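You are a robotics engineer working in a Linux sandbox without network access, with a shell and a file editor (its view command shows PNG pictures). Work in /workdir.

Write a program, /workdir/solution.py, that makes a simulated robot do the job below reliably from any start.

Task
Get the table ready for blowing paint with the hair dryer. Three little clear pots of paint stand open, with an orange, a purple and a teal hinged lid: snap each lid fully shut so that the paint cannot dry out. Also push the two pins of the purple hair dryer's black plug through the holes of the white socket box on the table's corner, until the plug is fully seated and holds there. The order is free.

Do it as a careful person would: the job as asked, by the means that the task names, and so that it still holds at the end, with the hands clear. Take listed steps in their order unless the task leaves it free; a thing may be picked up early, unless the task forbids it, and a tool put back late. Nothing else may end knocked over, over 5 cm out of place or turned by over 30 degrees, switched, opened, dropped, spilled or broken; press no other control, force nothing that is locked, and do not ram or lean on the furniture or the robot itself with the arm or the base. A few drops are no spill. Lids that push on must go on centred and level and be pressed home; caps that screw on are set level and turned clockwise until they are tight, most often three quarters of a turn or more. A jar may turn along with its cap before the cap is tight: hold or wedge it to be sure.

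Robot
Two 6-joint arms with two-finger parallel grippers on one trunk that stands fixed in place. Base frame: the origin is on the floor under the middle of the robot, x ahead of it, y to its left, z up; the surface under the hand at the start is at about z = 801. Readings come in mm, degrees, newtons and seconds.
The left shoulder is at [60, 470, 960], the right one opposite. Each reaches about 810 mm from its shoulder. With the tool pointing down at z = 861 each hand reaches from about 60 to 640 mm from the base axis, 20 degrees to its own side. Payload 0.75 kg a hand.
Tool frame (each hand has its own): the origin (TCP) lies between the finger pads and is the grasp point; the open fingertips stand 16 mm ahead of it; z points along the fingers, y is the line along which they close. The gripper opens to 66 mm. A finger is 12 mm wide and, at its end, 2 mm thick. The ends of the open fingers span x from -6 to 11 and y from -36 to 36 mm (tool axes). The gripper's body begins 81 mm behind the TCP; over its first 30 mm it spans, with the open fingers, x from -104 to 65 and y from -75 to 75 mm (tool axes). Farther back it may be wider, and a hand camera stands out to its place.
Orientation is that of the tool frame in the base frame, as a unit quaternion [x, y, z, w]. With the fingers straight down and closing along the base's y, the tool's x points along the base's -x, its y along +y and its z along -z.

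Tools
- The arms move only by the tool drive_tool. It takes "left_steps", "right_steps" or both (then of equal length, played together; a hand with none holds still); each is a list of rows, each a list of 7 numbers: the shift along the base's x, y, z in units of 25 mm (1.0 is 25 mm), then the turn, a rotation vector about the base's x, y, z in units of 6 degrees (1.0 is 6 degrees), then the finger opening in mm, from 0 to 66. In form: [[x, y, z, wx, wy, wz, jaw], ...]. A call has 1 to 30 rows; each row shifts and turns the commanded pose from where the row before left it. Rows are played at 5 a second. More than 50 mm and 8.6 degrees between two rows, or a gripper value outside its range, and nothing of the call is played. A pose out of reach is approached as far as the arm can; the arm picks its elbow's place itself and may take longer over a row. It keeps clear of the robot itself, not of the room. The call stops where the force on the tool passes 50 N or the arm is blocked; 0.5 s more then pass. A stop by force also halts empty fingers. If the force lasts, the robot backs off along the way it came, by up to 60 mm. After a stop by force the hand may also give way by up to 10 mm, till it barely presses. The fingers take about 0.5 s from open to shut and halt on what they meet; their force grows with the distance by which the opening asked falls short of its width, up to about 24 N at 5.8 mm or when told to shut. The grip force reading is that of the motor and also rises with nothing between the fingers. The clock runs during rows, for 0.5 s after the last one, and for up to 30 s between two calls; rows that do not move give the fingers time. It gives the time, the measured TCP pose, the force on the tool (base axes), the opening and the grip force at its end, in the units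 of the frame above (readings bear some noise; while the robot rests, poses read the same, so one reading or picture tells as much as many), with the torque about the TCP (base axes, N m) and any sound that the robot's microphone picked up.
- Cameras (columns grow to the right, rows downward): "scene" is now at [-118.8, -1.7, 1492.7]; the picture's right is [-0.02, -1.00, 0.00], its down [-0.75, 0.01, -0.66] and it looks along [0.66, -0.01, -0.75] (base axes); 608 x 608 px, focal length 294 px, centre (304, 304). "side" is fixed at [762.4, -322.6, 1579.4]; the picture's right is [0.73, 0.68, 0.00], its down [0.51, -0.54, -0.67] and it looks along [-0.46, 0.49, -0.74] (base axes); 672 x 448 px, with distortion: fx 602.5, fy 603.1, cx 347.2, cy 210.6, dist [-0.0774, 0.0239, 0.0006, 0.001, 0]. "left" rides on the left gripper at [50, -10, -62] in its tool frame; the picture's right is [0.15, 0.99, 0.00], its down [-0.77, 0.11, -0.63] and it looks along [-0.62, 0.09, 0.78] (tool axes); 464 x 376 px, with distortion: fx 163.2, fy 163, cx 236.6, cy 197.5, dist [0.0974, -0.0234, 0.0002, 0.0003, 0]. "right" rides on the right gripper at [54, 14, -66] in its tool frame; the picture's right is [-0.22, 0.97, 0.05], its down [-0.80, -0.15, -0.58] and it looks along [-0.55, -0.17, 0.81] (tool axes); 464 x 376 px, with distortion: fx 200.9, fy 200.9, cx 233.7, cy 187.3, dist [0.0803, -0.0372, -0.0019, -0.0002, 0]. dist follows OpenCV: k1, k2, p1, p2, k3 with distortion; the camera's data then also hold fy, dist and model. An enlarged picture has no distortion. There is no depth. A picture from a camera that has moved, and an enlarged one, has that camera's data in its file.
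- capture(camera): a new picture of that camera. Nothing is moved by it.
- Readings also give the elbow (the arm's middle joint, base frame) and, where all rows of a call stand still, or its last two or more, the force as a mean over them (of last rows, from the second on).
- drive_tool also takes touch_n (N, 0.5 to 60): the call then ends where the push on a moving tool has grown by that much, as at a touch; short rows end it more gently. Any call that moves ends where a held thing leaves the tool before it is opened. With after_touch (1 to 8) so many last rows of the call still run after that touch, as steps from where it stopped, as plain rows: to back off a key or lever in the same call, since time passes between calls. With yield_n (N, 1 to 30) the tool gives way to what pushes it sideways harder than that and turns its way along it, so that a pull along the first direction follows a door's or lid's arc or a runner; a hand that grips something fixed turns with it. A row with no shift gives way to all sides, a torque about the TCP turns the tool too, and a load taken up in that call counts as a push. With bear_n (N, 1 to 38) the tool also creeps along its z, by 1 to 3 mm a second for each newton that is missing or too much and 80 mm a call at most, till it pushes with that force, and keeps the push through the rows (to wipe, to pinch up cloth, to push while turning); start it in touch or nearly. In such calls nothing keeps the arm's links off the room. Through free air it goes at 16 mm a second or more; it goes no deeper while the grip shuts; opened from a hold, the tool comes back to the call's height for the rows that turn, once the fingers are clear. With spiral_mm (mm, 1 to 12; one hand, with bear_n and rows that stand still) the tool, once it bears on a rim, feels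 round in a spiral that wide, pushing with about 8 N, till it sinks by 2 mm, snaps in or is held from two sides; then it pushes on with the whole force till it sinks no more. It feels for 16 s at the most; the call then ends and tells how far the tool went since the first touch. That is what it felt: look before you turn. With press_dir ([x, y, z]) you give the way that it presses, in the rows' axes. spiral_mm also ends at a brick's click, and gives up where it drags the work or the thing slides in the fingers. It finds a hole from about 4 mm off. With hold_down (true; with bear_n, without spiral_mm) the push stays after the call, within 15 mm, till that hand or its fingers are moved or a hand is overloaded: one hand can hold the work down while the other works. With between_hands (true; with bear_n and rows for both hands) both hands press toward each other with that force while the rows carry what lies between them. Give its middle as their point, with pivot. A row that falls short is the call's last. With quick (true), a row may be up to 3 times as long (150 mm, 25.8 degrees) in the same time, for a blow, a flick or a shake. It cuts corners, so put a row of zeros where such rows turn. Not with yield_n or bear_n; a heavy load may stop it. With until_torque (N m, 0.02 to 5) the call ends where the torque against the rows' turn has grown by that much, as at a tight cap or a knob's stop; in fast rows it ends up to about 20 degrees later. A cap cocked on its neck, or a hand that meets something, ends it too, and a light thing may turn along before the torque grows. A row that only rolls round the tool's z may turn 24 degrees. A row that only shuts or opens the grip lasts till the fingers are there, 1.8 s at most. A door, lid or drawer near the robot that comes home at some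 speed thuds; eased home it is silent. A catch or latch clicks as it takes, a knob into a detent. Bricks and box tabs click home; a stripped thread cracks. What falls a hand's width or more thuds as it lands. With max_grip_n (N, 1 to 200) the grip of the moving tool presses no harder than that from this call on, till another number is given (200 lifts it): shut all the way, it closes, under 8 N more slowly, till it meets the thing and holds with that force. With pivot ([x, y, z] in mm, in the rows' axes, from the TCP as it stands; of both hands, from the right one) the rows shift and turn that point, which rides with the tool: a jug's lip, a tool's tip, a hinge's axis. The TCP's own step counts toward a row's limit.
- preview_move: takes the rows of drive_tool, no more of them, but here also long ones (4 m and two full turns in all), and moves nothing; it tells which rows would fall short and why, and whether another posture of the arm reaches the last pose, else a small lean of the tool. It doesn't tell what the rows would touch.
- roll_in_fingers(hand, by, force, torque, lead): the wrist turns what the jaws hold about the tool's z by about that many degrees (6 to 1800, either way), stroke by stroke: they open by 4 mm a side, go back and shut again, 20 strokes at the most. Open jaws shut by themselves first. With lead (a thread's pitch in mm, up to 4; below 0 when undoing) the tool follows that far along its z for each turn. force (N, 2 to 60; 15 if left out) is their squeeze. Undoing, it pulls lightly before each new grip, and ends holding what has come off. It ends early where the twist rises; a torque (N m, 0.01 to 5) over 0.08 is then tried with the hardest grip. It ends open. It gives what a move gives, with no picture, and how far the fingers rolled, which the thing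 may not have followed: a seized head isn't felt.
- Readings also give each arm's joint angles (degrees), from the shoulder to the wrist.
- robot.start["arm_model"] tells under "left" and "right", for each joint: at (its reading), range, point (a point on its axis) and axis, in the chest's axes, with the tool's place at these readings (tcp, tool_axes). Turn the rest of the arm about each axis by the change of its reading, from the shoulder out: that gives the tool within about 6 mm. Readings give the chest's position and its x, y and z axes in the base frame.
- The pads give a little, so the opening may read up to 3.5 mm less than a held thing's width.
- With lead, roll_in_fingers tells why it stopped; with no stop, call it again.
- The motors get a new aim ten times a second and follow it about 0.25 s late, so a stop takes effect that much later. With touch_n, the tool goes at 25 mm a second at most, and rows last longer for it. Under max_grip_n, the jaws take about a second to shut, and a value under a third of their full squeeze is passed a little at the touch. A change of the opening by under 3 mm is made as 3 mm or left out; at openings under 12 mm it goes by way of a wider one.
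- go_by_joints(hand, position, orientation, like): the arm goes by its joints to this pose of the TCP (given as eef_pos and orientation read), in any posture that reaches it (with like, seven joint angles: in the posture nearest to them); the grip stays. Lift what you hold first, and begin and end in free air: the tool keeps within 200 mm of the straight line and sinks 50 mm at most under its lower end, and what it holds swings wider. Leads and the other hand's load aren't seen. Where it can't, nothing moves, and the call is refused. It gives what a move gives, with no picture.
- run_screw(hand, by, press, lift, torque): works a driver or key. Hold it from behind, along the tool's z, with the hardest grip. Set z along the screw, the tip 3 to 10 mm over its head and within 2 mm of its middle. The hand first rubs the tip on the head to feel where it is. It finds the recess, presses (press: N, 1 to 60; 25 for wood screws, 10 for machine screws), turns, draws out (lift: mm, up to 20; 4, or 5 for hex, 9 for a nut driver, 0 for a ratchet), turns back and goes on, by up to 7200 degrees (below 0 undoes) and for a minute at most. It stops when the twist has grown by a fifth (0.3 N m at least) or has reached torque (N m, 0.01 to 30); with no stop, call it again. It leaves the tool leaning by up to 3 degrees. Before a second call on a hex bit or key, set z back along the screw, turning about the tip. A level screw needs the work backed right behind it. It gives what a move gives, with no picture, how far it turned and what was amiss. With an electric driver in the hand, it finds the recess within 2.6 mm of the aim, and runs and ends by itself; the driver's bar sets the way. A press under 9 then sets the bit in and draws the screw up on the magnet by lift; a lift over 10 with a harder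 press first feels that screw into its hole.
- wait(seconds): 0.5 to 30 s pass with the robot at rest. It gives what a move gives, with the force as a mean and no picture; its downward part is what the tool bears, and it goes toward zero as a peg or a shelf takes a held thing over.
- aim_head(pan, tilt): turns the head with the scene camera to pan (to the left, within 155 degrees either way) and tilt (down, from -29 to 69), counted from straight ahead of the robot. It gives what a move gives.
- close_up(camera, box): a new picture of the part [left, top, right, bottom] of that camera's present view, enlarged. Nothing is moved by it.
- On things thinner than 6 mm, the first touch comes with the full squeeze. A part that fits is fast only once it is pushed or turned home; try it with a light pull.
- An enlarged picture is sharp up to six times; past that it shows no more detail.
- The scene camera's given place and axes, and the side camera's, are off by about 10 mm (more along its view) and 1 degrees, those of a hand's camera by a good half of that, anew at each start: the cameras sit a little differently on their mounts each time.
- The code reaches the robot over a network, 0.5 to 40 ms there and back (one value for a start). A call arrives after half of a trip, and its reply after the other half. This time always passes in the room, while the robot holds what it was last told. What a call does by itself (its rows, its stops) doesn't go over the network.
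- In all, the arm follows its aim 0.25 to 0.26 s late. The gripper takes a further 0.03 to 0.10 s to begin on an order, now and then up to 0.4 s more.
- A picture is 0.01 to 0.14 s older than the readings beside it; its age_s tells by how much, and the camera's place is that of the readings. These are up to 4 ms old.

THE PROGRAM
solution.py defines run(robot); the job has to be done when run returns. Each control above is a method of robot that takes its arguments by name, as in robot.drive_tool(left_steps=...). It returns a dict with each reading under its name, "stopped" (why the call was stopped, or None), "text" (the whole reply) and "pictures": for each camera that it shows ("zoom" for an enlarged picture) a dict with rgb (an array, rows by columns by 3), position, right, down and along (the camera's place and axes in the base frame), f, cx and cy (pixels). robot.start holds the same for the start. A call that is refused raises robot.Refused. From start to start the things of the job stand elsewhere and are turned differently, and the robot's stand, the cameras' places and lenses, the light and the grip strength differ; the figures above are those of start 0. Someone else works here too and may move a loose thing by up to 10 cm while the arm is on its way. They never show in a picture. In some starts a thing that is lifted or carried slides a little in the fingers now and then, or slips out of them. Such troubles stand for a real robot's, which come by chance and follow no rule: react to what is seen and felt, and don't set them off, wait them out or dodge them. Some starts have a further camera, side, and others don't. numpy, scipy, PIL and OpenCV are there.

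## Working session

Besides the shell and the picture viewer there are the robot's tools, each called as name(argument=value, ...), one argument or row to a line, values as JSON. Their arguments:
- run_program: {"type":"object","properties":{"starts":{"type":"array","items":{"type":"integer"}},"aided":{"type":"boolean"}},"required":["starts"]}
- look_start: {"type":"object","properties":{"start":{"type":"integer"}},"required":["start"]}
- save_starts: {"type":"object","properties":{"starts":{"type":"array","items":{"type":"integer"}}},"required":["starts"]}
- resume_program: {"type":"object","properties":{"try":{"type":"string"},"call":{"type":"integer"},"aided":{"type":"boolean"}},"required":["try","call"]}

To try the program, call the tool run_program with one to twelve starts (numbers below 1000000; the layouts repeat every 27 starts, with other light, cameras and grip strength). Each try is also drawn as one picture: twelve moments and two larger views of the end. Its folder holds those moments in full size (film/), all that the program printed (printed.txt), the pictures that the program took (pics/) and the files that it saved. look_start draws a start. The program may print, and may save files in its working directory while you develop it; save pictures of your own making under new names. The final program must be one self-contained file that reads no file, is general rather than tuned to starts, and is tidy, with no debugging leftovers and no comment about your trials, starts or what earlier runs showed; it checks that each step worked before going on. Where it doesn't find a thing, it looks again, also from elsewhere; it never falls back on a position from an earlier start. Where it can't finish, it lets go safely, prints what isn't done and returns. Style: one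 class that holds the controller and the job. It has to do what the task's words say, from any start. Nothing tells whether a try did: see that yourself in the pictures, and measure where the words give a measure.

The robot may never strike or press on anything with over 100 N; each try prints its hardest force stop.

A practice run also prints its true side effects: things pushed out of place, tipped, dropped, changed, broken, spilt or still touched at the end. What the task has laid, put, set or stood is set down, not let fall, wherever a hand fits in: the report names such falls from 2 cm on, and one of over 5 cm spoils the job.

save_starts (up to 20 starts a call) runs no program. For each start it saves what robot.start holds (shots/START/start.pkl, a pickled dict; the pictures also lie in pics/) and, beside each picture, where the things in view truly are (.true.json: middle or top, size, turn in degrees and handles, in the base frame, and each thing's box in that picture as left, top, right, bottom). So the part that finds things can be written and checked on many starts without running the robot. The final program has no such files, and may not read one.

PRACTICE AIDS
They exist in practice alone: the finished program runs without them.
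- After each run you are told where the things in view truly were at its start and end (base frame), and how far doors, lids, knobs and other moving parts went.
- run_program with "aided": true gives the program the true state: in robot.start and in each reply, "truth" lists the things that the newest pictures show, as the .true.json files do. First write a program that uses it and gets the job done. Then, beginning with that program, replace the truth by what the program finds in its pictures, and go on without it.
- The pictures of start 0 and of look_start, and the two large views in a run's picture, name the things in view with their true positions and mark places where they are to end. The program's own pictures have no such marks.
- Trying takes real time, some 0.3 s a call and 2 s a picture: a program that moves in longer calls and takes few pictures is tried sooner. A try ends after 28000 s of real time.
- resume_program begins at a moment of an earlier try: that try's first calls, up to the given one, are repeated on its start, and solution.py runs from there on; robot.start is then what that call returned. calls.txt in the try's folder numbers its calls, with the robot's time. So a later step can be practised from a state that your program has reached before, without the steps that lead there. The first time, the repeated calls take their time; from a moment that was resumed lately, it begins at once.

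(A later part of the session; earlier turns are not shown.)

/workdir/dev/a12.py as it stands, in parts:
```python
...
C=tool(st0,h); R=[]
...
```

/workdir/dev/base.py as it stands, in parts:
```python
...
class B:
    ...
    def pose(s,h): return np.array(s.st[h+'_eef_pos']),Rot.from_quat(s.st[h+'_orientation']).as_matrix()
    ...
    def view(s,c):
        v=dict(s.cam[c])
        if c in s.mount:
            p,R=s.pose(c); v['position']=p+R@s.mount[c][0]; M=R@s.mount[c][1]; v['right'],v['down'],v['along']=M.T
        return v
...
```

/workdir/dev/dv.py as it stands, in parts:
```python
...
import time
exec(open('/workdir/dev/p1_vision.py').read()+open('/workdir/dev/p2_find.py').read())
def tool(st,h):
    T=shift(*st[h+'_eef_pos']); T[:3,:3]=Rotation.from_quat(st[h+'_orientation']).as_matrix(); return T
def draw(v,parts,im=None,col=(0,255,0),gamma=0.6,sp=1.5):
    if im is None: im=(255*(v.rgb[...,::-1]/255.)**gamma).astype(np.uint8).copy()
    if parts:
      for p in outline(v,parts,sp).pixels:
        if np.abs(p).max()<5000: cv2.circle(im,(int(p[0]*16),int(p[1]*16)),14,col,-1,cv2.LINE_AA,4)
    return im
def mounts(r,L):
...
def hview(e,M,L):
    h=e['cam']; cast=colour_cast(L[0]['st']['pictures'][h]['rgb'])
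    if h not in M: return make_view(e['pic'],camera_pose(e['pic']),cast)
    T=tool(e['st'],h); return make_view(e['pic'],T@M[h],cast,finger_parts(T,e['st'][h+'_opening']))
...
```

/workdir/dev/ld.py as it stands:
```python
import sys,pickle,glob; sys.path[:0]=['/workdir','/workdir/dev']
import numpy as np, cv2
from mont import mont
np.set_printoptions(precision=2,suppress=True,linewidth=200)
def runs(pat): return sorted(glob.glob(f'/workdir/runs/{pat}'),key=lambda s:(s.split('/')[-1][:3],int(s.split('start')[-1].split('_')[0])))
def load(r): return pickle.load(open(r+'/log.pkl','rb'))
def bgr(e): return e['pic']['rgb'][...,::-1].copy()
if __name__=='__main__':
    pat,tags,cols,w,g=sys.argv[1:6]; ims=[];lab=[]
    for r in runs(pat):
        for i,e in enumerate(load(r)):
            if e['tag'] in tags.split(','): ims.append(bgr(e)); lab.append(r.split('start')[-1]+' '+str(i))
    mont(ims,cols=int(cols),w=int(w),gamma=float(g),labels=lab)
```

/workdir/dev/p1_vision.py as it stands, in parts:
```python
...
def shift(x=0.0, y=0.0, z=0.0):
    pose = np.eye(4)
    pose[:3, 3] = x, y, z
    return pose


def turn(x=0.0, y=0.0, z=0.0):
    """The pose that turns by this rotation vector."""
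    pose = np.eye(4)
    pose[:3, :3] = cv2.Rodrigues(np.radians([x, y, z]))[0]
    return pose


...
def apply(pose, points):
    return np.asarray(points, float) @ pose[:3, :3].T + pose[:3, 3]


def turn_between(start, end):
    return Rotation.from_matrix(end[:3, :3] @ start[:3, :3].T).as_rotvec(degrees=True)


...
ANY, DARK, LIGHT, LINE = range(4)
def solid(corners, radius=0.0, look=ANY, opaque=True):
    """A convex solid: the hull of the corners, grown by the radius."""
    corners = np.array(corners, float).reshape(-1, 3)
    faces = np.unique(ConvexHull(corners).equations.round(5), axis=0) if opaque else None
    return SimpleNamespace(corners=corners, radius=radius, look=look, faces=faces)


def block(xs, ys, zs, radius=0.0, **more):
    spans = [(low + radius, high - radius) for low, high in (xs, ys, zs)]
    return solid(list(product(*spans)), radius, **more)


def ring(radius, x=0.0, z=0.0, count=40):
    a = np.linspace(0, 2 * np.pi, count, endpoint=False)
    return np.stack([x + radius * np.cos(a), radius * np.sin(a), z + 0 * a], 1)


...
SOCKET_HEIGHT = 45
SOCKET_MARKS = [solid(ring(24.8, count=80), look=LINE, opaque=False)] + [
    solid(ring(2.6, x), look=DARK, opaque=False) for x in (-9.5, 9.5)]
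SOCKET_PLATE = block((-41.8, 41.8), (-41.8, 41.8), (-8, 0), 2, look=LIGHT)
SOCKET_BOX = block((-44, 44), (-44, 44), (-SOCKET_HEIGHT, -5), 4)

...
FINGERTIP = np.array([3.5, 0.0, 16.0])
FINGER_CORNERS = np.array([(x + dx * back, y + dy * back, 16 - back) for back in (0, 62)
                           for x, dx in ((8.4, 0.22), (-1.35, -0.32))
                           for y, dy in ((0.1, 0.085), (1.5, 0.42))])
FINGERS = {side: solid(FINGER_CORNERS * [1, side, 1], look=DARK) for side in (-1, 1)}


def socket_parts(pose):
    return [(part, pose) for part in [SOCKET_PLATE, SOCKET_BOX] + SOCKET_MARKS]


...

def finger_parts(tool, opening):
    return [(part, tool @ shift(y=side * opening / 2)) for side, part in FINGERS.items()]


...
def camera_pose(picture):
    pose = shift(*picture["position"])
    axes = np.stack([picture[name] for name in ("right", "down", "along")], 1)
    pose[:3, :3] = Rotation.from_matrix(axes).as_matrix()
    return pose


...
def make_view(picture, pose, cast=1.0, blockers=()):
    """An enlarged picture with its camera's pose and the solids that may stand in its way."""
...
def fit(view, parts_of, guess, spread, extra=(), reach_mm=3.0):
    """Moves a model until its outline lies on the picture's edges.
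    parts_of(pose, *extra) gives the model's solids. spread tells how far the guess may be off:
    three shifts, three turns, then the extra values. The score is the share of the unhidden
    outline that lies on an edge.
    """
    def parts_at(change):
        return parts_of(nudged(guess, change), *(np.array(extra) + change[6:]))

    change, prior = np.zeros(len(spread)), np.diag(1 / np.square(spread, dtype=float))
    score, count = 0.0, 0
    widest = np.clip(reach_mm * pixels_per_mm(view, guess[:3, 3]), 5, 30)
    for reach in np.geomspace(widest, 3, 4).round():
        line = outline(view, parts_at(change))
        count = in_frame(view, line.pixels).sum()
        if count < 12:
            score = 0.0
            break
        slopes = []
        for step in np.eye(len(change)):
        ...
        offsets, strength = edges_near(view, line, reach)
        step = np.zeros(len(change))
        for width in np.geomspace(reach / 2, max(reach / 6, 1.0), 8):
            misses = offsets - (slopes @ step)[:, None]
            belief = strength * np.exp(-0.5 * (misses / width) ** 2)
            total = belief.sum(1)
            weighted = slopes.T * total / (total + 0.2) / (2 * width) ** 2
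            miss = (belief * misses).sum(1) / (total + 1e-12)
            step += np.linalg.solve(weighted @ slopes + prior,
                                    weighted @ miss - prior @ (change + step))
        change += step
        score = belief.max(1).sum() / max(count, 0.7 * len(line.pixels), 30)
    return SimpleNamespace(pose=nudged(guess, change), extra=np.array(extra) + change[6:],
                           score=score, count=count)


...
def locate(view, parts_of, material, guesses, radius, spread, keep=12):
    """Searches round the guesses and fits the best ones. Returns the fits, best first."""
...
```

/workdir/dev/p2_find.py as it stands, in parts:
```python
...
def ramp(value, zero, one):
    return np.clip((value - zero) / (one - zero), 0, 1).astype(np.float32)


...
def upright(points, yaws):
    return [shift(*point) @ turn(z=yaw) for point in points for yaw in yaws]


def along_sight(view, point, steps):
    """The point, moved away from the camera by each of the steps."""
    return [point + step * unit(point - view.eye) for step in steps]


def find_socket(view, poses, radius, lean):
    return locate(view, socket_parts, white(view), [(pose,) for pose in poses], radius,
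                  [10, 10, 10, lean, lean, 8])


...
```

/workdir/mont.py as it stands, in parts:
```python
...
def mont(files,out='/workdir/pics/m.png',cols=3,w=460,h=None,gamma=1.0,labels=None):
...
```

View /workdir/start0/pics/000_scene.png

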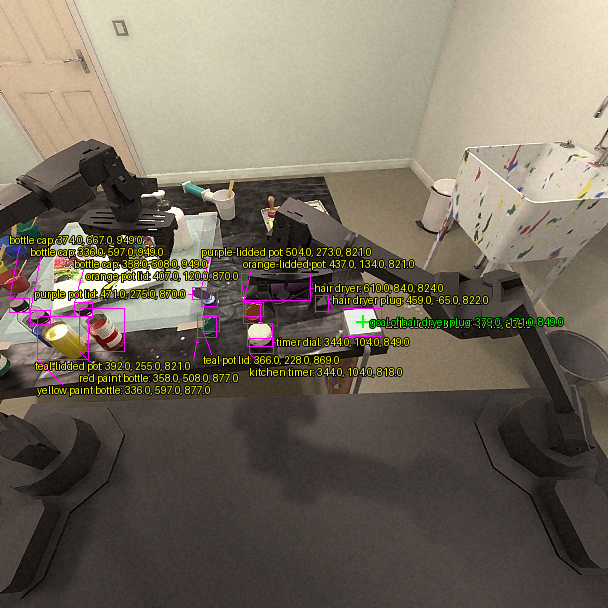

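View /workdir/start0/pics/000_side.png

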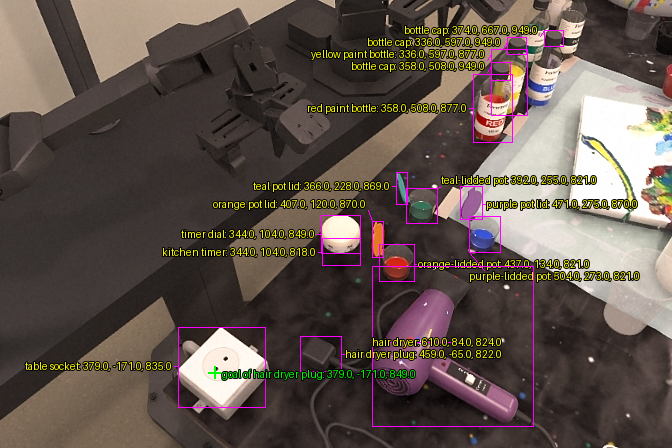

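```bash
cd /workdir && cat dev/a4.py && cat dev/a8.py && cat dev/a13.py && cat summ.py && cat dev/a10.py dev/a11.py dev/a12.py && python -c "
import pickle,json
s=pickle.load(open('shots/0/start.pkl','rb'))
print(s.keys()); print(json.dumps(s['arm_model'],default=lambda x:x.tolist()))
"; cat shots/0/pics/*scene.true.json | head -c 5000; nproc
```

```text
from ld import *; from vis import *; from a3 import tool
SH=np.array([4.,-4,1.0,0.25,0.35,0.25,0.0,0.,0.])
def fing_outline(T,v,w,sh=SH):
    xa,xb,th,sa,ta,sb,tb,dw,dz=sh; X=[];Tn=[]
    for s in (1,-1):
        y=w/2+dw
        a=np.array([xa,y+th,16]); b=np.array([xa,y,16]); c=np.array([xb,y,16+dz])
        for p,q,n in ((a+18*np.array([sa,ta,-1]),a,16),(b,c,10),(c,c+28*np.array([-sb,tb,-1]),16)):
            X.append((p+np.linspace(.1,.9,n)[:,None]*(q-p))*[1,s,1]); Tn.append(np.tile(unit(q-p)*[1,s,1]*s,(n,1)))
    X=np.concatenate(X);Tn=np.concatenate(Tn)
    return *contour(v,apply(T,X),Tn@T[:3,:3].T),np.full(len(X),RISE),np.ones(len(X))
def calib(es,h,sh=SH,free=0):
    vs=[]
    for e in es:
        v=View(e['pic']); v.T=inv(tool(e['st'],h))@v.T; v.w=e['st'][h+'_opening']; vs.append(v)
    best=(-9,)
    G=[v.soft(3).mean(-1) for v in vs]
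    import itertools
    g=np.arange(-12,12.1,2)
    for d in itertools.product(g,g,g):
        s=0
        for v,gi in zip(vs[:1],G):
            uv,n,_,_=fing_outline(frame(d),v,v.w,sh); s+=np.clip(sample(gi,uv+7*n)-sample(gi,uv-7*n),-1,1).mean()
        if s>best[0]: best=(s,d)
    def f(q,v):
        T=frame(q[:3])@frame(v.eye)@frame(R=turn(q[3:6]))@frame(-v.eye)
        return fing_outline(T,v,v.w,q[6:])
    q,sc,C=fit_edges(vs,f,[*best[1],0,0,0,*sh],[5]*3+[.5]*3+list(np.array([1,1e-3,.5,.1,.1,.1,.03,.5,.3])*max(free,1e-3)),(24,16,8,4,3),q0=[0]*6+list(sh))
    return q,sc,[draw(v,*f(q,v)[::3]) for v in vs],np.sqrt(np.diag(C))
if __name__=='__main__':
    sh=np.array(eval(sys.argv[1])); Q=[];ims=[]
    for r in runs('006*'):
        L=load(r)
        for h in ('right','left'):
            q,sc,im,sd=calib([e for e in L if e['tag']=='fing' and e['cam']==h],h,sh,float(sys.argv[2])); print(r[-3:],h[0],'%.2f'%sc,q); Q.append(q); ims+=im
    print(np.median(Q,0).round(3).tolist(),np.mean(Q,0)[:6],sd); mont(ims[:8],cols=4,w=350)
from dv import *
print([norm(k) for k in sharpness_filters(np.arange(-5,6.))])
ims=[]
for r in runs('006*'):
    L=load(r); fs=[]; t0=time.time()
    for e,X in zip([e for e in L if e['tag']=='tile'],([370,-210,830],[370,-10,830],[560,-210,830],[560,10,830])):
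        v=hview(e,{}); t=e['T']['hair dryer plug'];P=np.array(t['centre'])+[0,0,9.5]
        spots=[on_level(v,(u,w),832) for u in (76,228,380,532) for w in (76,228,380,532)]
        c=search(v,plug_parts,[(shift(*p)@turn(z=y),) for p in spots for y in range(0,360,12)],35,keep=12)
        for k,g in enumerate(c):
            f=fit(v,plug_parts,g[0],[10,10,10,4,4,10],reaches=(6,4,3)); f.v=v; f.k=k; fs.append(f)
    fs.sort(key=lambda f:-f.score); f=fs[0]
    bad=[g for g in fs if norm(g.pose[:3,3]-f.pose[:3,3])>30][0]
    print(r[-3:],'%.3f'%v.faint,'%.2f %.2f'%(f.score,bad.score),f.k,f.pose[:3,3]-P,'%.0f %.0f/%d'%(wrap(heading(f.pose[:3,0])-t['yaw']),tilt(f.pose),t['tilt']),'%.1f'%(time.time()-t0))
    for g in (f,bad):
        u=project(g.v,g.pose[:3,3]).astype(int).clip(100,508); ims.append(draw(g.v,plug_parts(g.pose),sp=4)[u[1]-100:u[1]+100,u[0]-100:u[0]+100])
mont(ims[::2]+ims[1::2],cols=6,w=240)
from dv import *
ims=[];Q=[]
def shp(pose,sx,sz,px): return [(SOCKET_PLATE,pose@np.diag([1+px/42,1+px/42,1,1])),(SOCKET_BOX,pose@np.diag([1+sx/44,1+sx/44,1+sz/45,1]))]+[(p,pose) for p in SOCKET_MARKS]
for r in runs('006*'):
    L=load(r); M=mounts(r,L); T=L[-1]['T']
    print(r[-3:],[colour_cast(p['rgb']) for p in L[0]['st']['pictures'].values()])
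    for e in L:
        if e['tag']=='sock':
            v=hview(e,M,L); t=T['table socket']; P=np.array(t['centre'])+[0,0,11.]
            fs=find_socket(v,upright(along_sight(v,P,(-20,-10,0,10,20)),range(0,180,6)),40,4); f=fs[0]
            g=fit(v,shp,f.pose,[10,10,10,4,4,4,1,1,1],[0,0,0]); Q.append(g.extra)
            print('  sock %.2f %.2f'%(f.score,max([0]+[x.score for x in fs if abs(x.pose[:3,0]@f.pose[:3,0])<.7])),f.pose[:3,3]-P,turn_between(turn(z=t['yaw']),f.pose))
        if e['tag']=='pots':
            v=hview(e,M,L); im=draw(v,None)
            for c,h in LID_HUES.items():
                P,ang=tpot(T[c+' pot lid'])
                for b in blobs(v,coloured(v,h)>.5,870):
                    if not 100<b.area<4000: continue
                    t0=time.time(); poses=[p@shift(30,0,-28) for p in upright([b.middle],range(0,360,10))]
                    fs=find_pot(v,c,poses,(90,105,120),20,1); f=fs[0]; draw(v,pot_parts(f.pose,*f.extra),im,sp=4)
                    print('  ',c,'%.0f %.2f %.2f'%(b.area,f.score,max([0]+[x.score for x in fs if x.pose[:3,0]@f.pose[:3,0]<.9])),f.pose[:3,3]-P[:3,3],turn_between(P,f.pose),f.extra-ang,'%.1f'%(time.time()-t0))
            ims.append(im[100:480])
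print(np.percentile(Q,[25,50,75],axis=0)); mont(ims,cols=3,w=520)
import json,glob,os,pickle,sys,numpy as np
def truth(s):
    T={}
    for f in glob.glob(f'/workdir/shots/{s}/pics/*.true.json'):
        for t in json.load(open(f))['things']: T[t['name']]=t
    return T
if __name__=='__main__':
  for s in sorted(int(x) for x in os.listdir('shots')):
    T=truth(s)
    st=pickle.load(open(f'shots/{s}/start.pkl','rb'))
    o=f"{s:3d} {'S' if 'side' in st['pictures'] else '-'} "
    for c in ['orange','teal','purple']:
        t=T.get(c+' pot lid')
        if t:
            a=t['axis']; o+=f"{c[0]}({t['pivot'][0]:.0f},{t['pivot'][1]:.0f} d{np.degrees(np.arctan2(a[0],-a[1])):.0f} a{t['now']:.0f}) "
    for n in ['hair dryer plug','table socket','kitchen timer','hair dryer','red paint bottle']:
        t=T.get(n)
        if t:o+=f"{n.split()[-1][:4]}({t['centre'][0]:.0f},{t['centre'][1]:.0f},{t['centre'][2]:.0f} y{t['yaw']:.0f} t{t['tilt']}) "
    print(o)
from dv import *
ims=[];Q=[]
B0=solid(ring(19,z=-39),opaque=False)
def shp(pose,ang,hx,lr,lx,lt,lz,tl,tw,tz,pr,ph,rr):
    lid=pose@HINGE@shift(hx)@turn(y=-ang)
    return [(LID_DISC,lid@shift(27+lx,0,lz)@np.diag([1+lr/25,1+lr/25,1+lt/3,1])@shift(-27)),(LID_TAB,lid@shift(tl,0,tz)@np.diag([1,1+tw/8,1,1])),
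       (POT_PAINT,pose@shift(z=-39)@np.diag([1+pr/20,1+pr/20,1+ph/12,1])@shift(z=39)),(POT_RIM,pose@np.diag([1+rr/23.5,1+rr/23.5,1,1]))]
def tpot(t):
    a=t['axis']; return shift(*t['pivot'])@turn(z=np.degrees(np.arctan2(a[0],-a[1])))@inv(HINGE),t['now']
if __name__=='__main__':
 for r in runs('006*'):
    L=load(r); M=mounts(r,L)
    for e in L:
        if e['tag'] not in ('teal','orange','purple'): continue
        P,ang=tpot(e['T'][e['tag']+' pot lid']); v=hview(e,M)
        c=search(v,pot_parts,[(P@shift(z=z)@turn(x,w,y),ang) for y in (-5,0,5) for z in (-12,0,12) for x in (-3,3) for w in (-3,3)],30,keep=12)
        f=max([fit(v,pot_parts,g[0],[10,10,10,4,4,10,.1],[ang]) for g in c],key=lambda f:f.score)
        g=fit(v,shp,f.pose,[10,10,10,4,4,10,.1]+[1]*9+[1,.5],[ang]+[0]*11,(5,4,3,3)); Q.append(g.extra[1:])
        if r[-1] in '28' or f.score<0.7: print(r[-3:],'%.2f %.2f'%(f.score,g.score),f.pose[:3,3]-P[:3,3],turn_between(P,f.pose),g.extra[1:])
        u=project(v,apply(g.pose,[-12,0,5])).astype(int).clip(110,[354,270]); ims.append(draw(v,shp(g.pose,*g.extra),sp=4)[u[1]-110:u[1]+110,u[0]-110:u[0]+110])
 print(np.percentile(Q,[25,50,75],axis=0)); mont([ims[i] for i in (2,5,8,9,20,23,25,26)],cols=4,w=380)
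from dv import *
import json,os
R={}
for s in os.listdir('/workdir/shots'):
  for cam in ('scene','side','left'):
    im=cv2.imread(f'/workdir/shots/{s}/pics/000_{cam}.png'); hsv=cv2.cvtColor(im.astype(np.float32)/255,cv2.COLOR_BGR2HSV)
    for t in json.load(open(f'/workdir/shots/{s}/pics/000_{cam}.true.json'))['things']:
        h0={'orange pot lid':28,'teal pot lid':172,'purple pot lid':290,'orange-lidded pot':0,'teal-lidded pot':150,'purple-lidded pot':225,'hair dryer':300}.get(t['name'])
        if h0 is None or 'box' not in t: continue
        l,tp,r,b=t['box']; x=hsv[tp:b,l:r].reshape(-1,3); x=x[(abs(wrap(x[:,0]-h0))<45)&(x[:,1]>0.25)&(x[:,1]*x[:,2]>0.06)]
        if len(x)>40: R.setdefault((t['name'],cam),[]).append([np.median(wrap(x[:,0]-h0))+h0,*np.median(x[:,1:],0)])
for k in sorted(R): print(k,len(R[k]),*np.percentile(R[k],[0,10,50,90,100],axis=0).T)
from dv import *
from a3 import fk
from scipy.optimize import least_squares
L=load(sys.argv[1]); st0=L[0]['st']; D=L[-1]['D']; h='right'
m=st0['arm_model'][h]; chest=shift(0,0,960)
def ik(T,q):
    f=lambda x:(lambda P:np.r_[P[:3,3]-T[:3,3],3*turn_between(T,P)])(fk(m,chest,np.insert(x,2,0)))
    s=least_squares(f,q); return s.x,s.jac
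C=tool(st0,h); R=[]
for _,d,w,k,r in D[:-13]:
    C=nudged(C,np.r_[d,w]); q0=np.delete(r[h+'_joint angles'],2); T=tool(r,h)
    q,J=ik(T,q0); c,_=ik(C,q0); W=np.r_[np.array(r[h+'_mean force'])/1000*57.3,np.array(r[h+'_wrist_torque'])/3]
    R.append(np.r_[q,c-q,J.T@W,C[:3,3]-T[:3,3]])
R=np.array(R); im=np.full((900,1500,3),255,np.uint8)
for j in range(6):
    y0=75+150*j
    for g in (-1,0,1): cv2.line(im,(0,y0+50*g),(1500,y0+50*g),(200,200,200))
    dq=np.r_[0,np.diff(R[:,j])].clip(-1.4,1.4)
    for y,col in ((R[:,6+j],(0,0,255)),(dq,(255,0,0)),(-R[:,12+j]/np.abs(R[:,12+j]).max(),(0,160,0))):
        cv2.polylines(im,[np.c_[np.arange(len(y))*9.6,y0-50*y].astype(np.int32)],False,col,1,cv2.LINE_AA)
    print(j,np.percentile(R[:,6+j],[5,95]),np.percentile(R[:,12+j],[5,95]),np.polyfit(R[:,6+j],R[:,12+j],1))
print(R[:6,6:12],R[:6,18:])
cv2.imwrite('/workdir/pics/m.png',im)
dict_keys(['stopped', 'text', 't', 'left_eef_pos', 'left_orientation', 'left_wrist_force', 'left_wrist_torque', 'left_opening', 'left_grip_force', 'left_joint angles', 'left_elbow', 'right_eef_pos', 'right_orientation', 'right_wrist_force', 'right_wrist_torque', 'right_opening', 'right_grip_force', 'right_joint angles', 'right_elbow', 'chest position', 'chest axes', 'head pan, tilt', 'pictures', 'arm_model'])
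{"left": {"at": [32.42, -4.45, 0.0, 88.42, -0.08, 96.67, 32.36], "range": [[-175.0, 175.0], [-104.0, 70.0], [0.0, 0.0], [2.0, 178.0], [-175.0, 175.0], [-105.0, 126.0], [-175.0, 175.0]], "point": [[60.0, 470.0, -48.1], [60.0, 470.0, 0.0], [60.0, 470.0, 0.0], [90.5, 450.7, 303.7], [258.4, 344.0, 324.7], [342.3, 290.7, 335.2], [341.4, 291.5, 230.5]], "axis": [[0.0, 0.0, -1.0], [0.5361, 0.8441, 0.0], [0.0, 0.0, 0.0], [0.5361, 0.8441, 0.0], [-0.8395, 0.5332, -0.105], [0.536, 0.8442, 0.0014], [0.0087, -0.0072, 0.9999]], "slides": [false, false, false, false, false, false, false], "tcp": [340.6, 292.1, 135.5], "tool_axes": [[-1.0, 0.0002, 0.008], [0.0002, 1.0, 0.0072], [-0.0079, 0.0072, -0.9999]]}, "right": {"at": [64.41, 43.78, 0.0, 28.19, 0.08, 108.96, 64.36], "range": [[-175.0, 175.0], [-104.0, 70.0], [0.0, 0.0], [2.0, 178.0], [-175.0, 175.0], [-105.0, 126.0], [-175.0, 175.0]], "point": [[60.0, -470.0, -48.0], [60.0, -470.0, 0.0], [60.0, -470.0, 0.0], [168.2, -244.0, 175.4], [250.4, -72.5, 237.3], [291.5, 13.3, 268.3], [290.6, 11.8, 163.5]], "axis": [[0.0, 0.0, 1.0], [-0.9019, 0.432, 0.0], [0.0, 0.0, 0.0], [-0.9019, 0.432, 0.0], [0.4108, 0.8576, 0.3095], [-0.9021, 0.4316, 0.0013], [-0.0082, -0.0141, -0.9999]], "slides": [false, false, false, false, false, false, false], "tcp": [289.9, 10.4, 68.5], "tool_axes": [[-1.0, -0.0005, 0.0074], [-0.0006, 0.9999, -0.0141], [-0.0074, -0.0141, -0.9999]]}}
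{"time_s": 0.0, "things": [{"name": "orange pot lid", "centre": [407.0, 120.0, 870.0], "handles": [[402.0, 118.0, 899.0]], "moves": "turns", "axis": [0.42, -0.91, 0.0], "pivot": [412.0, 122.0, 842.0], "now": 100.0, "shut_open": [0.0, 130.0], "box": [245, 302, 263, 316]}, {"name": "purple pot lid", "centre": [471.0, 275.0, 870.0], "handles": [[466.0, 275.0, 899.0]], "moves": "turns", "axis": [-0.07, -1.0, 0.0], "pivot": [477.0, 275.0, 842.0], "now": 100.0, "shut_open": [0.0, 130.0], "box": [192, 287, 211, 299]}, {"name": "teal pot lid", "centre": [366.0, 228.0, 869.0], "handles": [[359.0, 222.0, 897.0]], "moves": "turns", "axis": [0.71, -0.7, 0.0], "pivot": [373.0, 235.0, 842.0], "now": 108.6, "shut_open": [0.0, 130.0], "box": [203, 316, 219, 331]}, {"name": "hair dryer plug", "centre": [459.0, -65.0, 822.0], "size": [36.0, 40.0, 43.0], "yaw": 103.0, "tilt": 2, "foot_top_z": [800.0, 844.0], "box": [315, 295, 328, 311]}, {"name": "table socket", "centre": [379.0, -171.0, 835.0], "size": [84.0, 84.0, 22.0], "yaw": 96.0, "tilt": 0, "foot_top_z": [824.0, 846.0], "box": [343, 308, 381, 336]}, {"name": "timer dial", "centre": [344.0, 104.0, 849.0], "moves": "turns", "axis": [0.0, 0.0, -1.0], "pivot": [344.0, 104.0, 840.0], "now": 0.0, "shut_open": [0.0, 355.0], "box": [247, 323, 272, 346]}, {"name": "kitchen timer", "centre": [344.0, 104.0, 818.0], "size": [62.0, 62.0, 34.0], "yaw": 132.0, "tilt": 0, "foot_top_z": [801.0, 835.0], "box": [249, 338, 273, 353]}, {"name": "bottle cap", "centre": [358.0, 508.0, 949.0], "size": [31.0, 31.0, 16.0], "yaw": 51.0, "tilt": 0, "foot_top_z": [941.0, 957.0], "box": [74, 302, 92, 316]}, {"name": "teal-lidded pot", "centre": [392.0, 255.0, 821.0], "size": [48.0, 47.0, 40.0], "yaw": 135.0, "tilt": 0, "foot_top_z": [801.0, 841.0], "box": [197, 315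, 216, 337]}, {"name": "orange-lidded pot", "centre": [437.0, 134.0, 821.0], "size": [48.0, 47.0, 40.0], "yaw": 115.0, "tilt": 0, "foot_top_z": [801.0, 841.0], "box": [243, 302, 260, 323]}, {"name": "red paint bottle", "centre": [358.0, 508.0, 877.0], "size": [54.0, 54.0, 153.0], "yaw": 51.0, "tilt": 0, "foot_top_z": [801.0, 954.0], "box": [79, 308, 124, 351]}, {"name": "purple-lidded pot", "centre": [504.0, 273.0, 821.0], "size": [48.0, 47.0, 40.0], "yaw": 86.0, "tilt": 0, "foot_top_z": [801.0, 841.0], "box": [201, 287, 217, 306]}, {"name": "bottle cap", "centre": [336.0, 597.0, 949.0], "size": [31.0, 31.0, 16.0], "yaw": 128.0, "tilt": 0, "foot_top_z": [941.0, 957.0], "box": [30, 310, 50, 324]}, {"name": "hair dryer", "centre": [610.0, 84.0, 824.0], "size": [213.0, 220.0, 76.0], "yaw": 104.0, "tilt": 11, "foot_top_z": [758.0, 891.0], "box": [241, 273, 310, 300]}, {"name": "yellow paint bottle", "centre": [336.0, 597.0, 877.0], "size": [54.0, 54.0, 153.0], "yaw": 128.0, "tilt": 0, "foot_top_z": [801.0, 954.0], "box": [37, 316, 88, 359]}, {"name": "bottle cap", "centre": [374.0, 667.0, 949.0], "size": [31.0, 31.0, 16.0], "yaw": 74.0, "tilt": 0, "foot_top_z": [941.0, 957.0], "box": [9, 298, 29, 312]}]}2
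```

```bash
cd /workdir/dev && python - <<'E'
import re
s=open('p1_vision.py').read()
s=s.replace("""SOCKET_MARKS = [solid(ring(24.8, count=80), look=LINE, opaque=False)] + [
    solid(ring(2.6, x), look=DARK, opaque=False) for x in (-9.5, 9.5)]
SOCKET_PLATE = block((-41.8, 41.8), (-41.8, 41.8), (-8, 0), 2, look=LIGHT)
SOCKET_BOX = block((-44, 44), (-44, 44), (-SOCKET_HEIGHT, -5), 4)""","""SOCKET_RING = solid(ring(24.8, count=80), look=LINE, opaque=False)
SOCKET_HOLES = [solid(ring(2.6, x), look=DARK, opaque=False) for x in (-9.5, 9.5)]
SOCKET_PLATE = block((-41.6, 41.6), (-41.6, 41.6), (-8, -0.3), 2, look=LIGHT)
SOCKET_BOX = block((-44.4, 44.4), (-44.4, 44.4), (-SOCKET_HEIGHT, -5), 4)""")
s=s.replace("[SOCKET_PLATE, SOCKET_BOX] + SOCKET_MARKS","[SOCKET_PLATE, SOCKET_BOX, SOCKET_RING] + SOCKET_HOLES")
s=s.replace("""FINGER_CORNERS = np.array([(x + dx * back, y + dy * back, 16 - back) for back in (0, 62)
                           for x, dx in ((8.4, 0.22), (-1.35, -0.32))
                           for y, dy in ((0.1, 0.085), (1.5, 0.42))])
FINGERS = {side: solid(FINGER_CORNERS * [1, side, 1], look=DARK) for side in (-1, 1)}
""","""FINGERS, FINGER_ENDS = (
    {side: solid([(x + dx * back, side * (y + dy * back), 16 - back) for back in (0, length)
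                  for x, dx in ((8.4, 0.22), (-1.35, -0.32))
                  for y, dy in ((0.1, 0.085), (1.5, 0.42))], look=DARK) for side in (-1, 1)}
    for length in (62, 24))
""")
s=s.replace("""def finger_parts(tool, opening):
    return [(part, tool @ shift(y=side * opening / 2)) for side, part in FINGERS.items()]""","""def finger_parts(tool, opening, fingers=FINGERS):
    return [(part, tool @ shift(y=side * opening / 2)) for side, part in fingers.items()]""")
s=s.replace("""    score, count = 0.0, 0
    widest""","""    score, certainty = 0.0, prior
    widest""")
s=s.replace("""            step += np.linalg.solve(weighted @ slopes + prior,
                                    weighted @ miss - prior @ (change + step))""","""            certainty = weighted @ slopes + prior
            step += np.linalg.solve(certainty, weighted @ miss - prior @ (change + step))""")
s=s.replace("score=score, count=count)","score=score, doubt=np.sqrt(np.diag(inv(certainty))))")
open('p1_vision.py','w').write(s)
E
cat > a14.py <<'E'
from dv import *
ims=[]
def find_fingers(view, opening):
    parts_of=lambda pose: finger_parts(pose,opening,FINGER_ENDS)
    value=view.hsv[...,2]
    dark=ramp(value/np.percentile(value,90),0.9,0.6)
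    return locate(view,parts_of,dark,[(shift(*p),) for p in along_sight(view,np.zeros(3),range(-15,16,3))],18,[6,6,6,.5,.5,.5],keep=4)
for r in runs('006*'):
    L=load(r); M=mounts(r,L); T=L[-1]['T']
    for e in L:
        if e['tag']=='fing':
            h=e['cam']; C=inv(tool(e['st'],h))@camera_pose(e['pic']); v=make_view(e['pic'],C); w=e['st'][h+'_opening']
            f=find_fingers(v,w)[0]; D=inv(f.pose)@C@inv(M[h])
            print(r[-3:],h,w,'%.2f'%f.score,f.pose[:3,3],apply(D,FINGERTIP)-FINGERTIP,turn_between(np.eye(4),D),f.doubt)
            ims.append(draw(v,finger_parts(f.pose,w,FINGER_ENDS)))
        if e['tag']=='sock':
            v=hview(e,M,L); t=T['table socket']; P=np.array(t['centre'])+[0,0,11.]
            fs=find_socket(v,upright(along_sight(v,P,(-20,-10,0,10,20)),range(0,180,6)),40,4); f=fs[0]
            g=fit(v,socket_parts,f.pose@turn(z=90),[10,10,10,4,4,4])
            hs=[fit(v,lambda p:[(x,p) for x in SOCKET_HOLES],f.pose@turn(z=a),[.3]*6).score for a in (0,90)]
            print('  sock',e['cam'],'%.2f %.2f'%(f.score,g.score),np.array(hs),f.pose[:3,3]-P,turn_between(turn(z=t['yaw']),f.pose),f.doubt)
mont(ims[:8],cols=4,w=350)
E
python a14.py; cp ../pics/m.png ../pics/m1.png; python a12.py ../runs/007_start5 | head -6
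```

```text
rt1 right 65.9 0.66 [-8.5  -8.98  7.44] [-0.05  0.04  0.09] [0.47 0.09 0.23] [0.16 0.14 0.26 0.35 0.43 0.29]
rt1 right 30.0 0.62 [-8.52 -8.79  7.38] [ 0.03  0.06 -0.05] [0.22 0.14 0.14] [0.25 0.12 0.45 0.36 0.42 0.4 ]
rt1 left 65.9 0.59 [-3.64 -4.85  2.05] [ 0.05  0.04 -0.04] [ 0.02 -0.03  0.08] [0.13 0.16 0.26 0.36 0.41 0.27]
rt1 left 30.0 0.65 [-3.66 -4.82  2.16] [ 0.15  0.01 -0.18] [0.13 0.1  0.13] [0.2  0.12 0.36 0.36 0.41 0.37]
  sock right 0.91 0.84 [0.76 0.  ] [ 3.25 -3.09  1.26] [-2.18 -1.79  2.56] [0.13 0.12 0.22 0.23 0.23 0.15]
  sock right 0.84 0.77 [0.77 0.  ] [-1.95 -1.08  1.86] [-2.17 -0.76  2.54] [0.17 0.16 0.2  0.22 0.23 0.2 ]
  sock right 0.85 0.78 [0.79 0.  ] [2.15 0.46 2.48] [-0.72 -0.67  2.55] [0.15 0.09 0.22 0.39 0.24 0.19]
rt2 right 65.9 0.49 [ 8.56  2.05 -8.35] [ 0.06 -0.   -0.03] [ 0.03  0.21 -0.02] [0.11 0.16 0.22 0.36 0.44 0.26]
rt2 right 30.1 0.65 [ 8.39  1.95 -7.82] [ 0.29  0.05 -0.56] [-0.08  0.23  0.13] [0.13 0.08 0.25 0.33 0.37 0.3 ]
rt2 left 65.9 0.57 [-0.13 -3.1   1.43] [ 0.01 -0.02 -0.01] [-0.08  0.19 -0.04] [0.12 0.16 0.23 0.35 0.42 0.26]
rt2 left 30.1 0.62 [-0.25 -3.1   1.55] [ 0.12 -0.09 -0.12] [-0.03  0.23 -0.16] [0.18 0.11 0.36 0.36 0.4  0.36]
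  sock right 0.89 0.83 [0.71 0.  ] [-6.72 -2.89  5.49] [ 1.8   3.85 -0.74] [0.13 0.07 0.18 0.32 0.2  0.16]
  sock right 0.81 0.73 [0.75 0.  ] [-5.44 -7.8  -3.79] [ 0.76  4.13 -0.95] [0.16 0.16 0.19 0.19 0.19 0.21]
  sock right 0.83 0.76 [0.75 0.  ] [-9.15 -5.54  0.59] [ 0.92  4.74 -0.95] [0.12 0.08 0.19 0.31 0.24 0.15]
rt3 right 66.0 0.78 [-1.96  1.92  0.42] [-0.    0.02  0.01] [0.14 0.08 0.06] [0.12 0.16 0.21 0.36 0.42 0.28]
rt3 right 30.1 0.66 [-2.26  1.92  1.03] [ 0.27  0.02 -0.66] [-0.06  0.13  0.06] [0.17 0.1  0.32 0.35 0.41 0.34]
rt3 left 66.0 0.65 [-6.61  3.25  5.79] [-0.03 -0.04  0.13] [-0.29  0.01 -0.18] [0.15 0.15 0.28 0.37 0.4  0.28]
rt3 left 30.1 0.54 [-6.28  2.99  5.03] [-0.35  0.14  0.95] [-0.36 -0.   -0.33] [0.22 0.12 0.37 0.35 0.43 0.36]
  sock right 0.89 0.84 [0.68 0.  ] [-5.04 -4.14  4.6 ] [ 0.82  3.8  -6.27] [0.13 0.08 0.2  0.39 0.22 0.14]
  sock right 0.83 0.75 [0.75 0.  ] [ -1.87 -15.23  -5.77] [ 1.66  5.44 -6.62] [0.16 0.16 0.21 0.21 0.21 0.21]
  sock right 0.86 0.80 [0.78 0.  ] [-7.95 -9.87  1.1 ] [ 0.53  4.65 -6.58] [0.12 0.08 0.19 0.34 0.21 0.14]
rt4 right 66.0 0.65 [ 7.    5.33 -4.9 ] [ 0.12 -0.16 -0.22] [-0.34  0.18 -0.29] [0.11 0.16 0.24 0.36 0.43 0.25]
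rt4 right 29.9 0.63 [ 6.89  5.08 -4.67] [ 0.14 -0.17 -0.35] [-0.4   0.22 -0.23] [0.14 0.1  0.29 0.35 0.38 0.32]
rt4 left 66.0 0.65 [-3.31  0.02  8.  ] [-0.06 -0.15  0.38] [-0.83  0.1  -0.52] [0.13 0.15 0.23 0.35 0.39 0.27]
rt4 left 29.9 0.62 [-3.06 -0.29  7.81] [-0.3   0.01  0.96] [-0.72  0.34 -0.73] [0.2  0.1  0.35 0.34 0.42 0.35]
  sock right 0.82 0.80 [0.76 0.01] [-1.09  1.45  3.73] [ 0.98  0.48 -1.53] [0.12 0.12 0.18 0.2  0.2  0.17]
  sock right 0.76 0.70 [0.74 0.  ] [-0.5  -1.73  2.22] [ 0.57  0.86 -1.73] [0.17 0.18 0.19 0.2  0.21 0.23]
  sock right 0.74 0.74 [0.76 0.01] [-2.65  0.38  2.01] [ 0.29  1.31 -1.65] [0.12 0.08 0.18 0.31 0.21 0.15]
rt8 right 66.1 0.67 [-7.03 -1.54  7.54] [ 0.17 -0.06 -0.2 ] [-0.2  -0.   -0.17] [0.14 0.16 0.24 0.35 0.41 0.32]
rt8 right 30.0 0.67 [-6.77 -1.62  7.3 ] [0.07 0.01 0.01] [-0.15  0.12 -0.2 ] [0.22 0.1  0.36 0.34 0.42 0.38]
rt8 left 66.1 0.50 [ 6.02 -0.9  -8.82] [-0.11 -0.33  0.33] [-0.72  0.02 -0.67] [0.12 0.16 0.24 0.36 0.44 0.28]
rt8 left 30.0 0.66 [ 5.79 -1.27 -8.2 ] [-0.02 -0.34  0.15] [-0.66  0.21 -0.63] [0.15 0.1  0.27 0.33 0.38 0.36]
  sock right 0.85 0.80 [0.6 0. ] [-1.46 -4.11  2.45] [-0.47  0.63  3.28] [0.14 0.13 0.2  0.22 0.23 0.17]
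  sock right 0.67 0.61 [0.61 0.  ] [-5.28 -1.85 -0.61] [-1.07  0.77  2.77] [0.2  0.18 0.2  0.21 0.24 0.26]
  sock right 0.70 0.65 [0.72 0.  ] [-3.48 -0.54  0.22] [0.37 2.06 3.16] [0.14 0.09 0.2  0.32 0.23 0.15]
t11 right 66.0 0.51 [ 7.09 -1.56 -0.71] [-0.01 -0.07 -0.42] [-0.26  0.24 -0.21] [0.11 0.15 0.29 0.38 0.42 0.21]
t11 right 30.0 0.60 [ 6.75 -1.68 -0.9 ] [ 0.05  0.02 -0.44] [-0.36  0.29 -0.23] [0.13 0.11 0.33 0.37 0.38 0.29]
t11 left 66.0 0.67 [-0.16 -1.2   8.47] [ 0.15  0.09 -0.29] [0.19 0.16 0.16] [0.12 0.16 0.28 0.38 0.41 0.25]
t11 left 30.0 0.63 [-0.22 -1.05  8.68] [ 0.19  0.04 -0.47] [0.2  0.15 0.1 ] [0.19 0.11 0.42 0.37 0.41 0.32]
  sock right 0.87 0.80 [0.7  0.01] [ 4.15  3.05 -1.45] [-1.32 -2.99 -1.58] [0.12 0.12 0.19 0.21 0.21 0.17]
  sock right 0.83 0.76 [0.72 0.  ] [2.24 4.46 7.06] [ 0.49 -1.99 -1.25] [0.17 0.16 0.18 0.21 0.21 0.23]
  sock right 0.79 0.73 [0.78 0.01] [3.59 4.78 2.39] [ 0.13 -2.68 -1.53] [0.12 0.09 0.18 0.34 0.21 0.14]
0 [-0.07  0.5 ] [-0.46  0.45] [-1.33  0.34]
1 [-0.67  1.59] [-2.24  2.34] [0.1  0.38]
2 [-1.1   0.06] [-5.27  5.36] [-9.27 -4.18]
3 [-0.71 -0.22] [-0.29  0.2 ] [0.24 0.07]
4 [-0.42  0.29] [-3.32  2.85] [5.81 0.56]
5 [0.03 0.76] [-0.06  0.05] [-0.08  0.03]
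```

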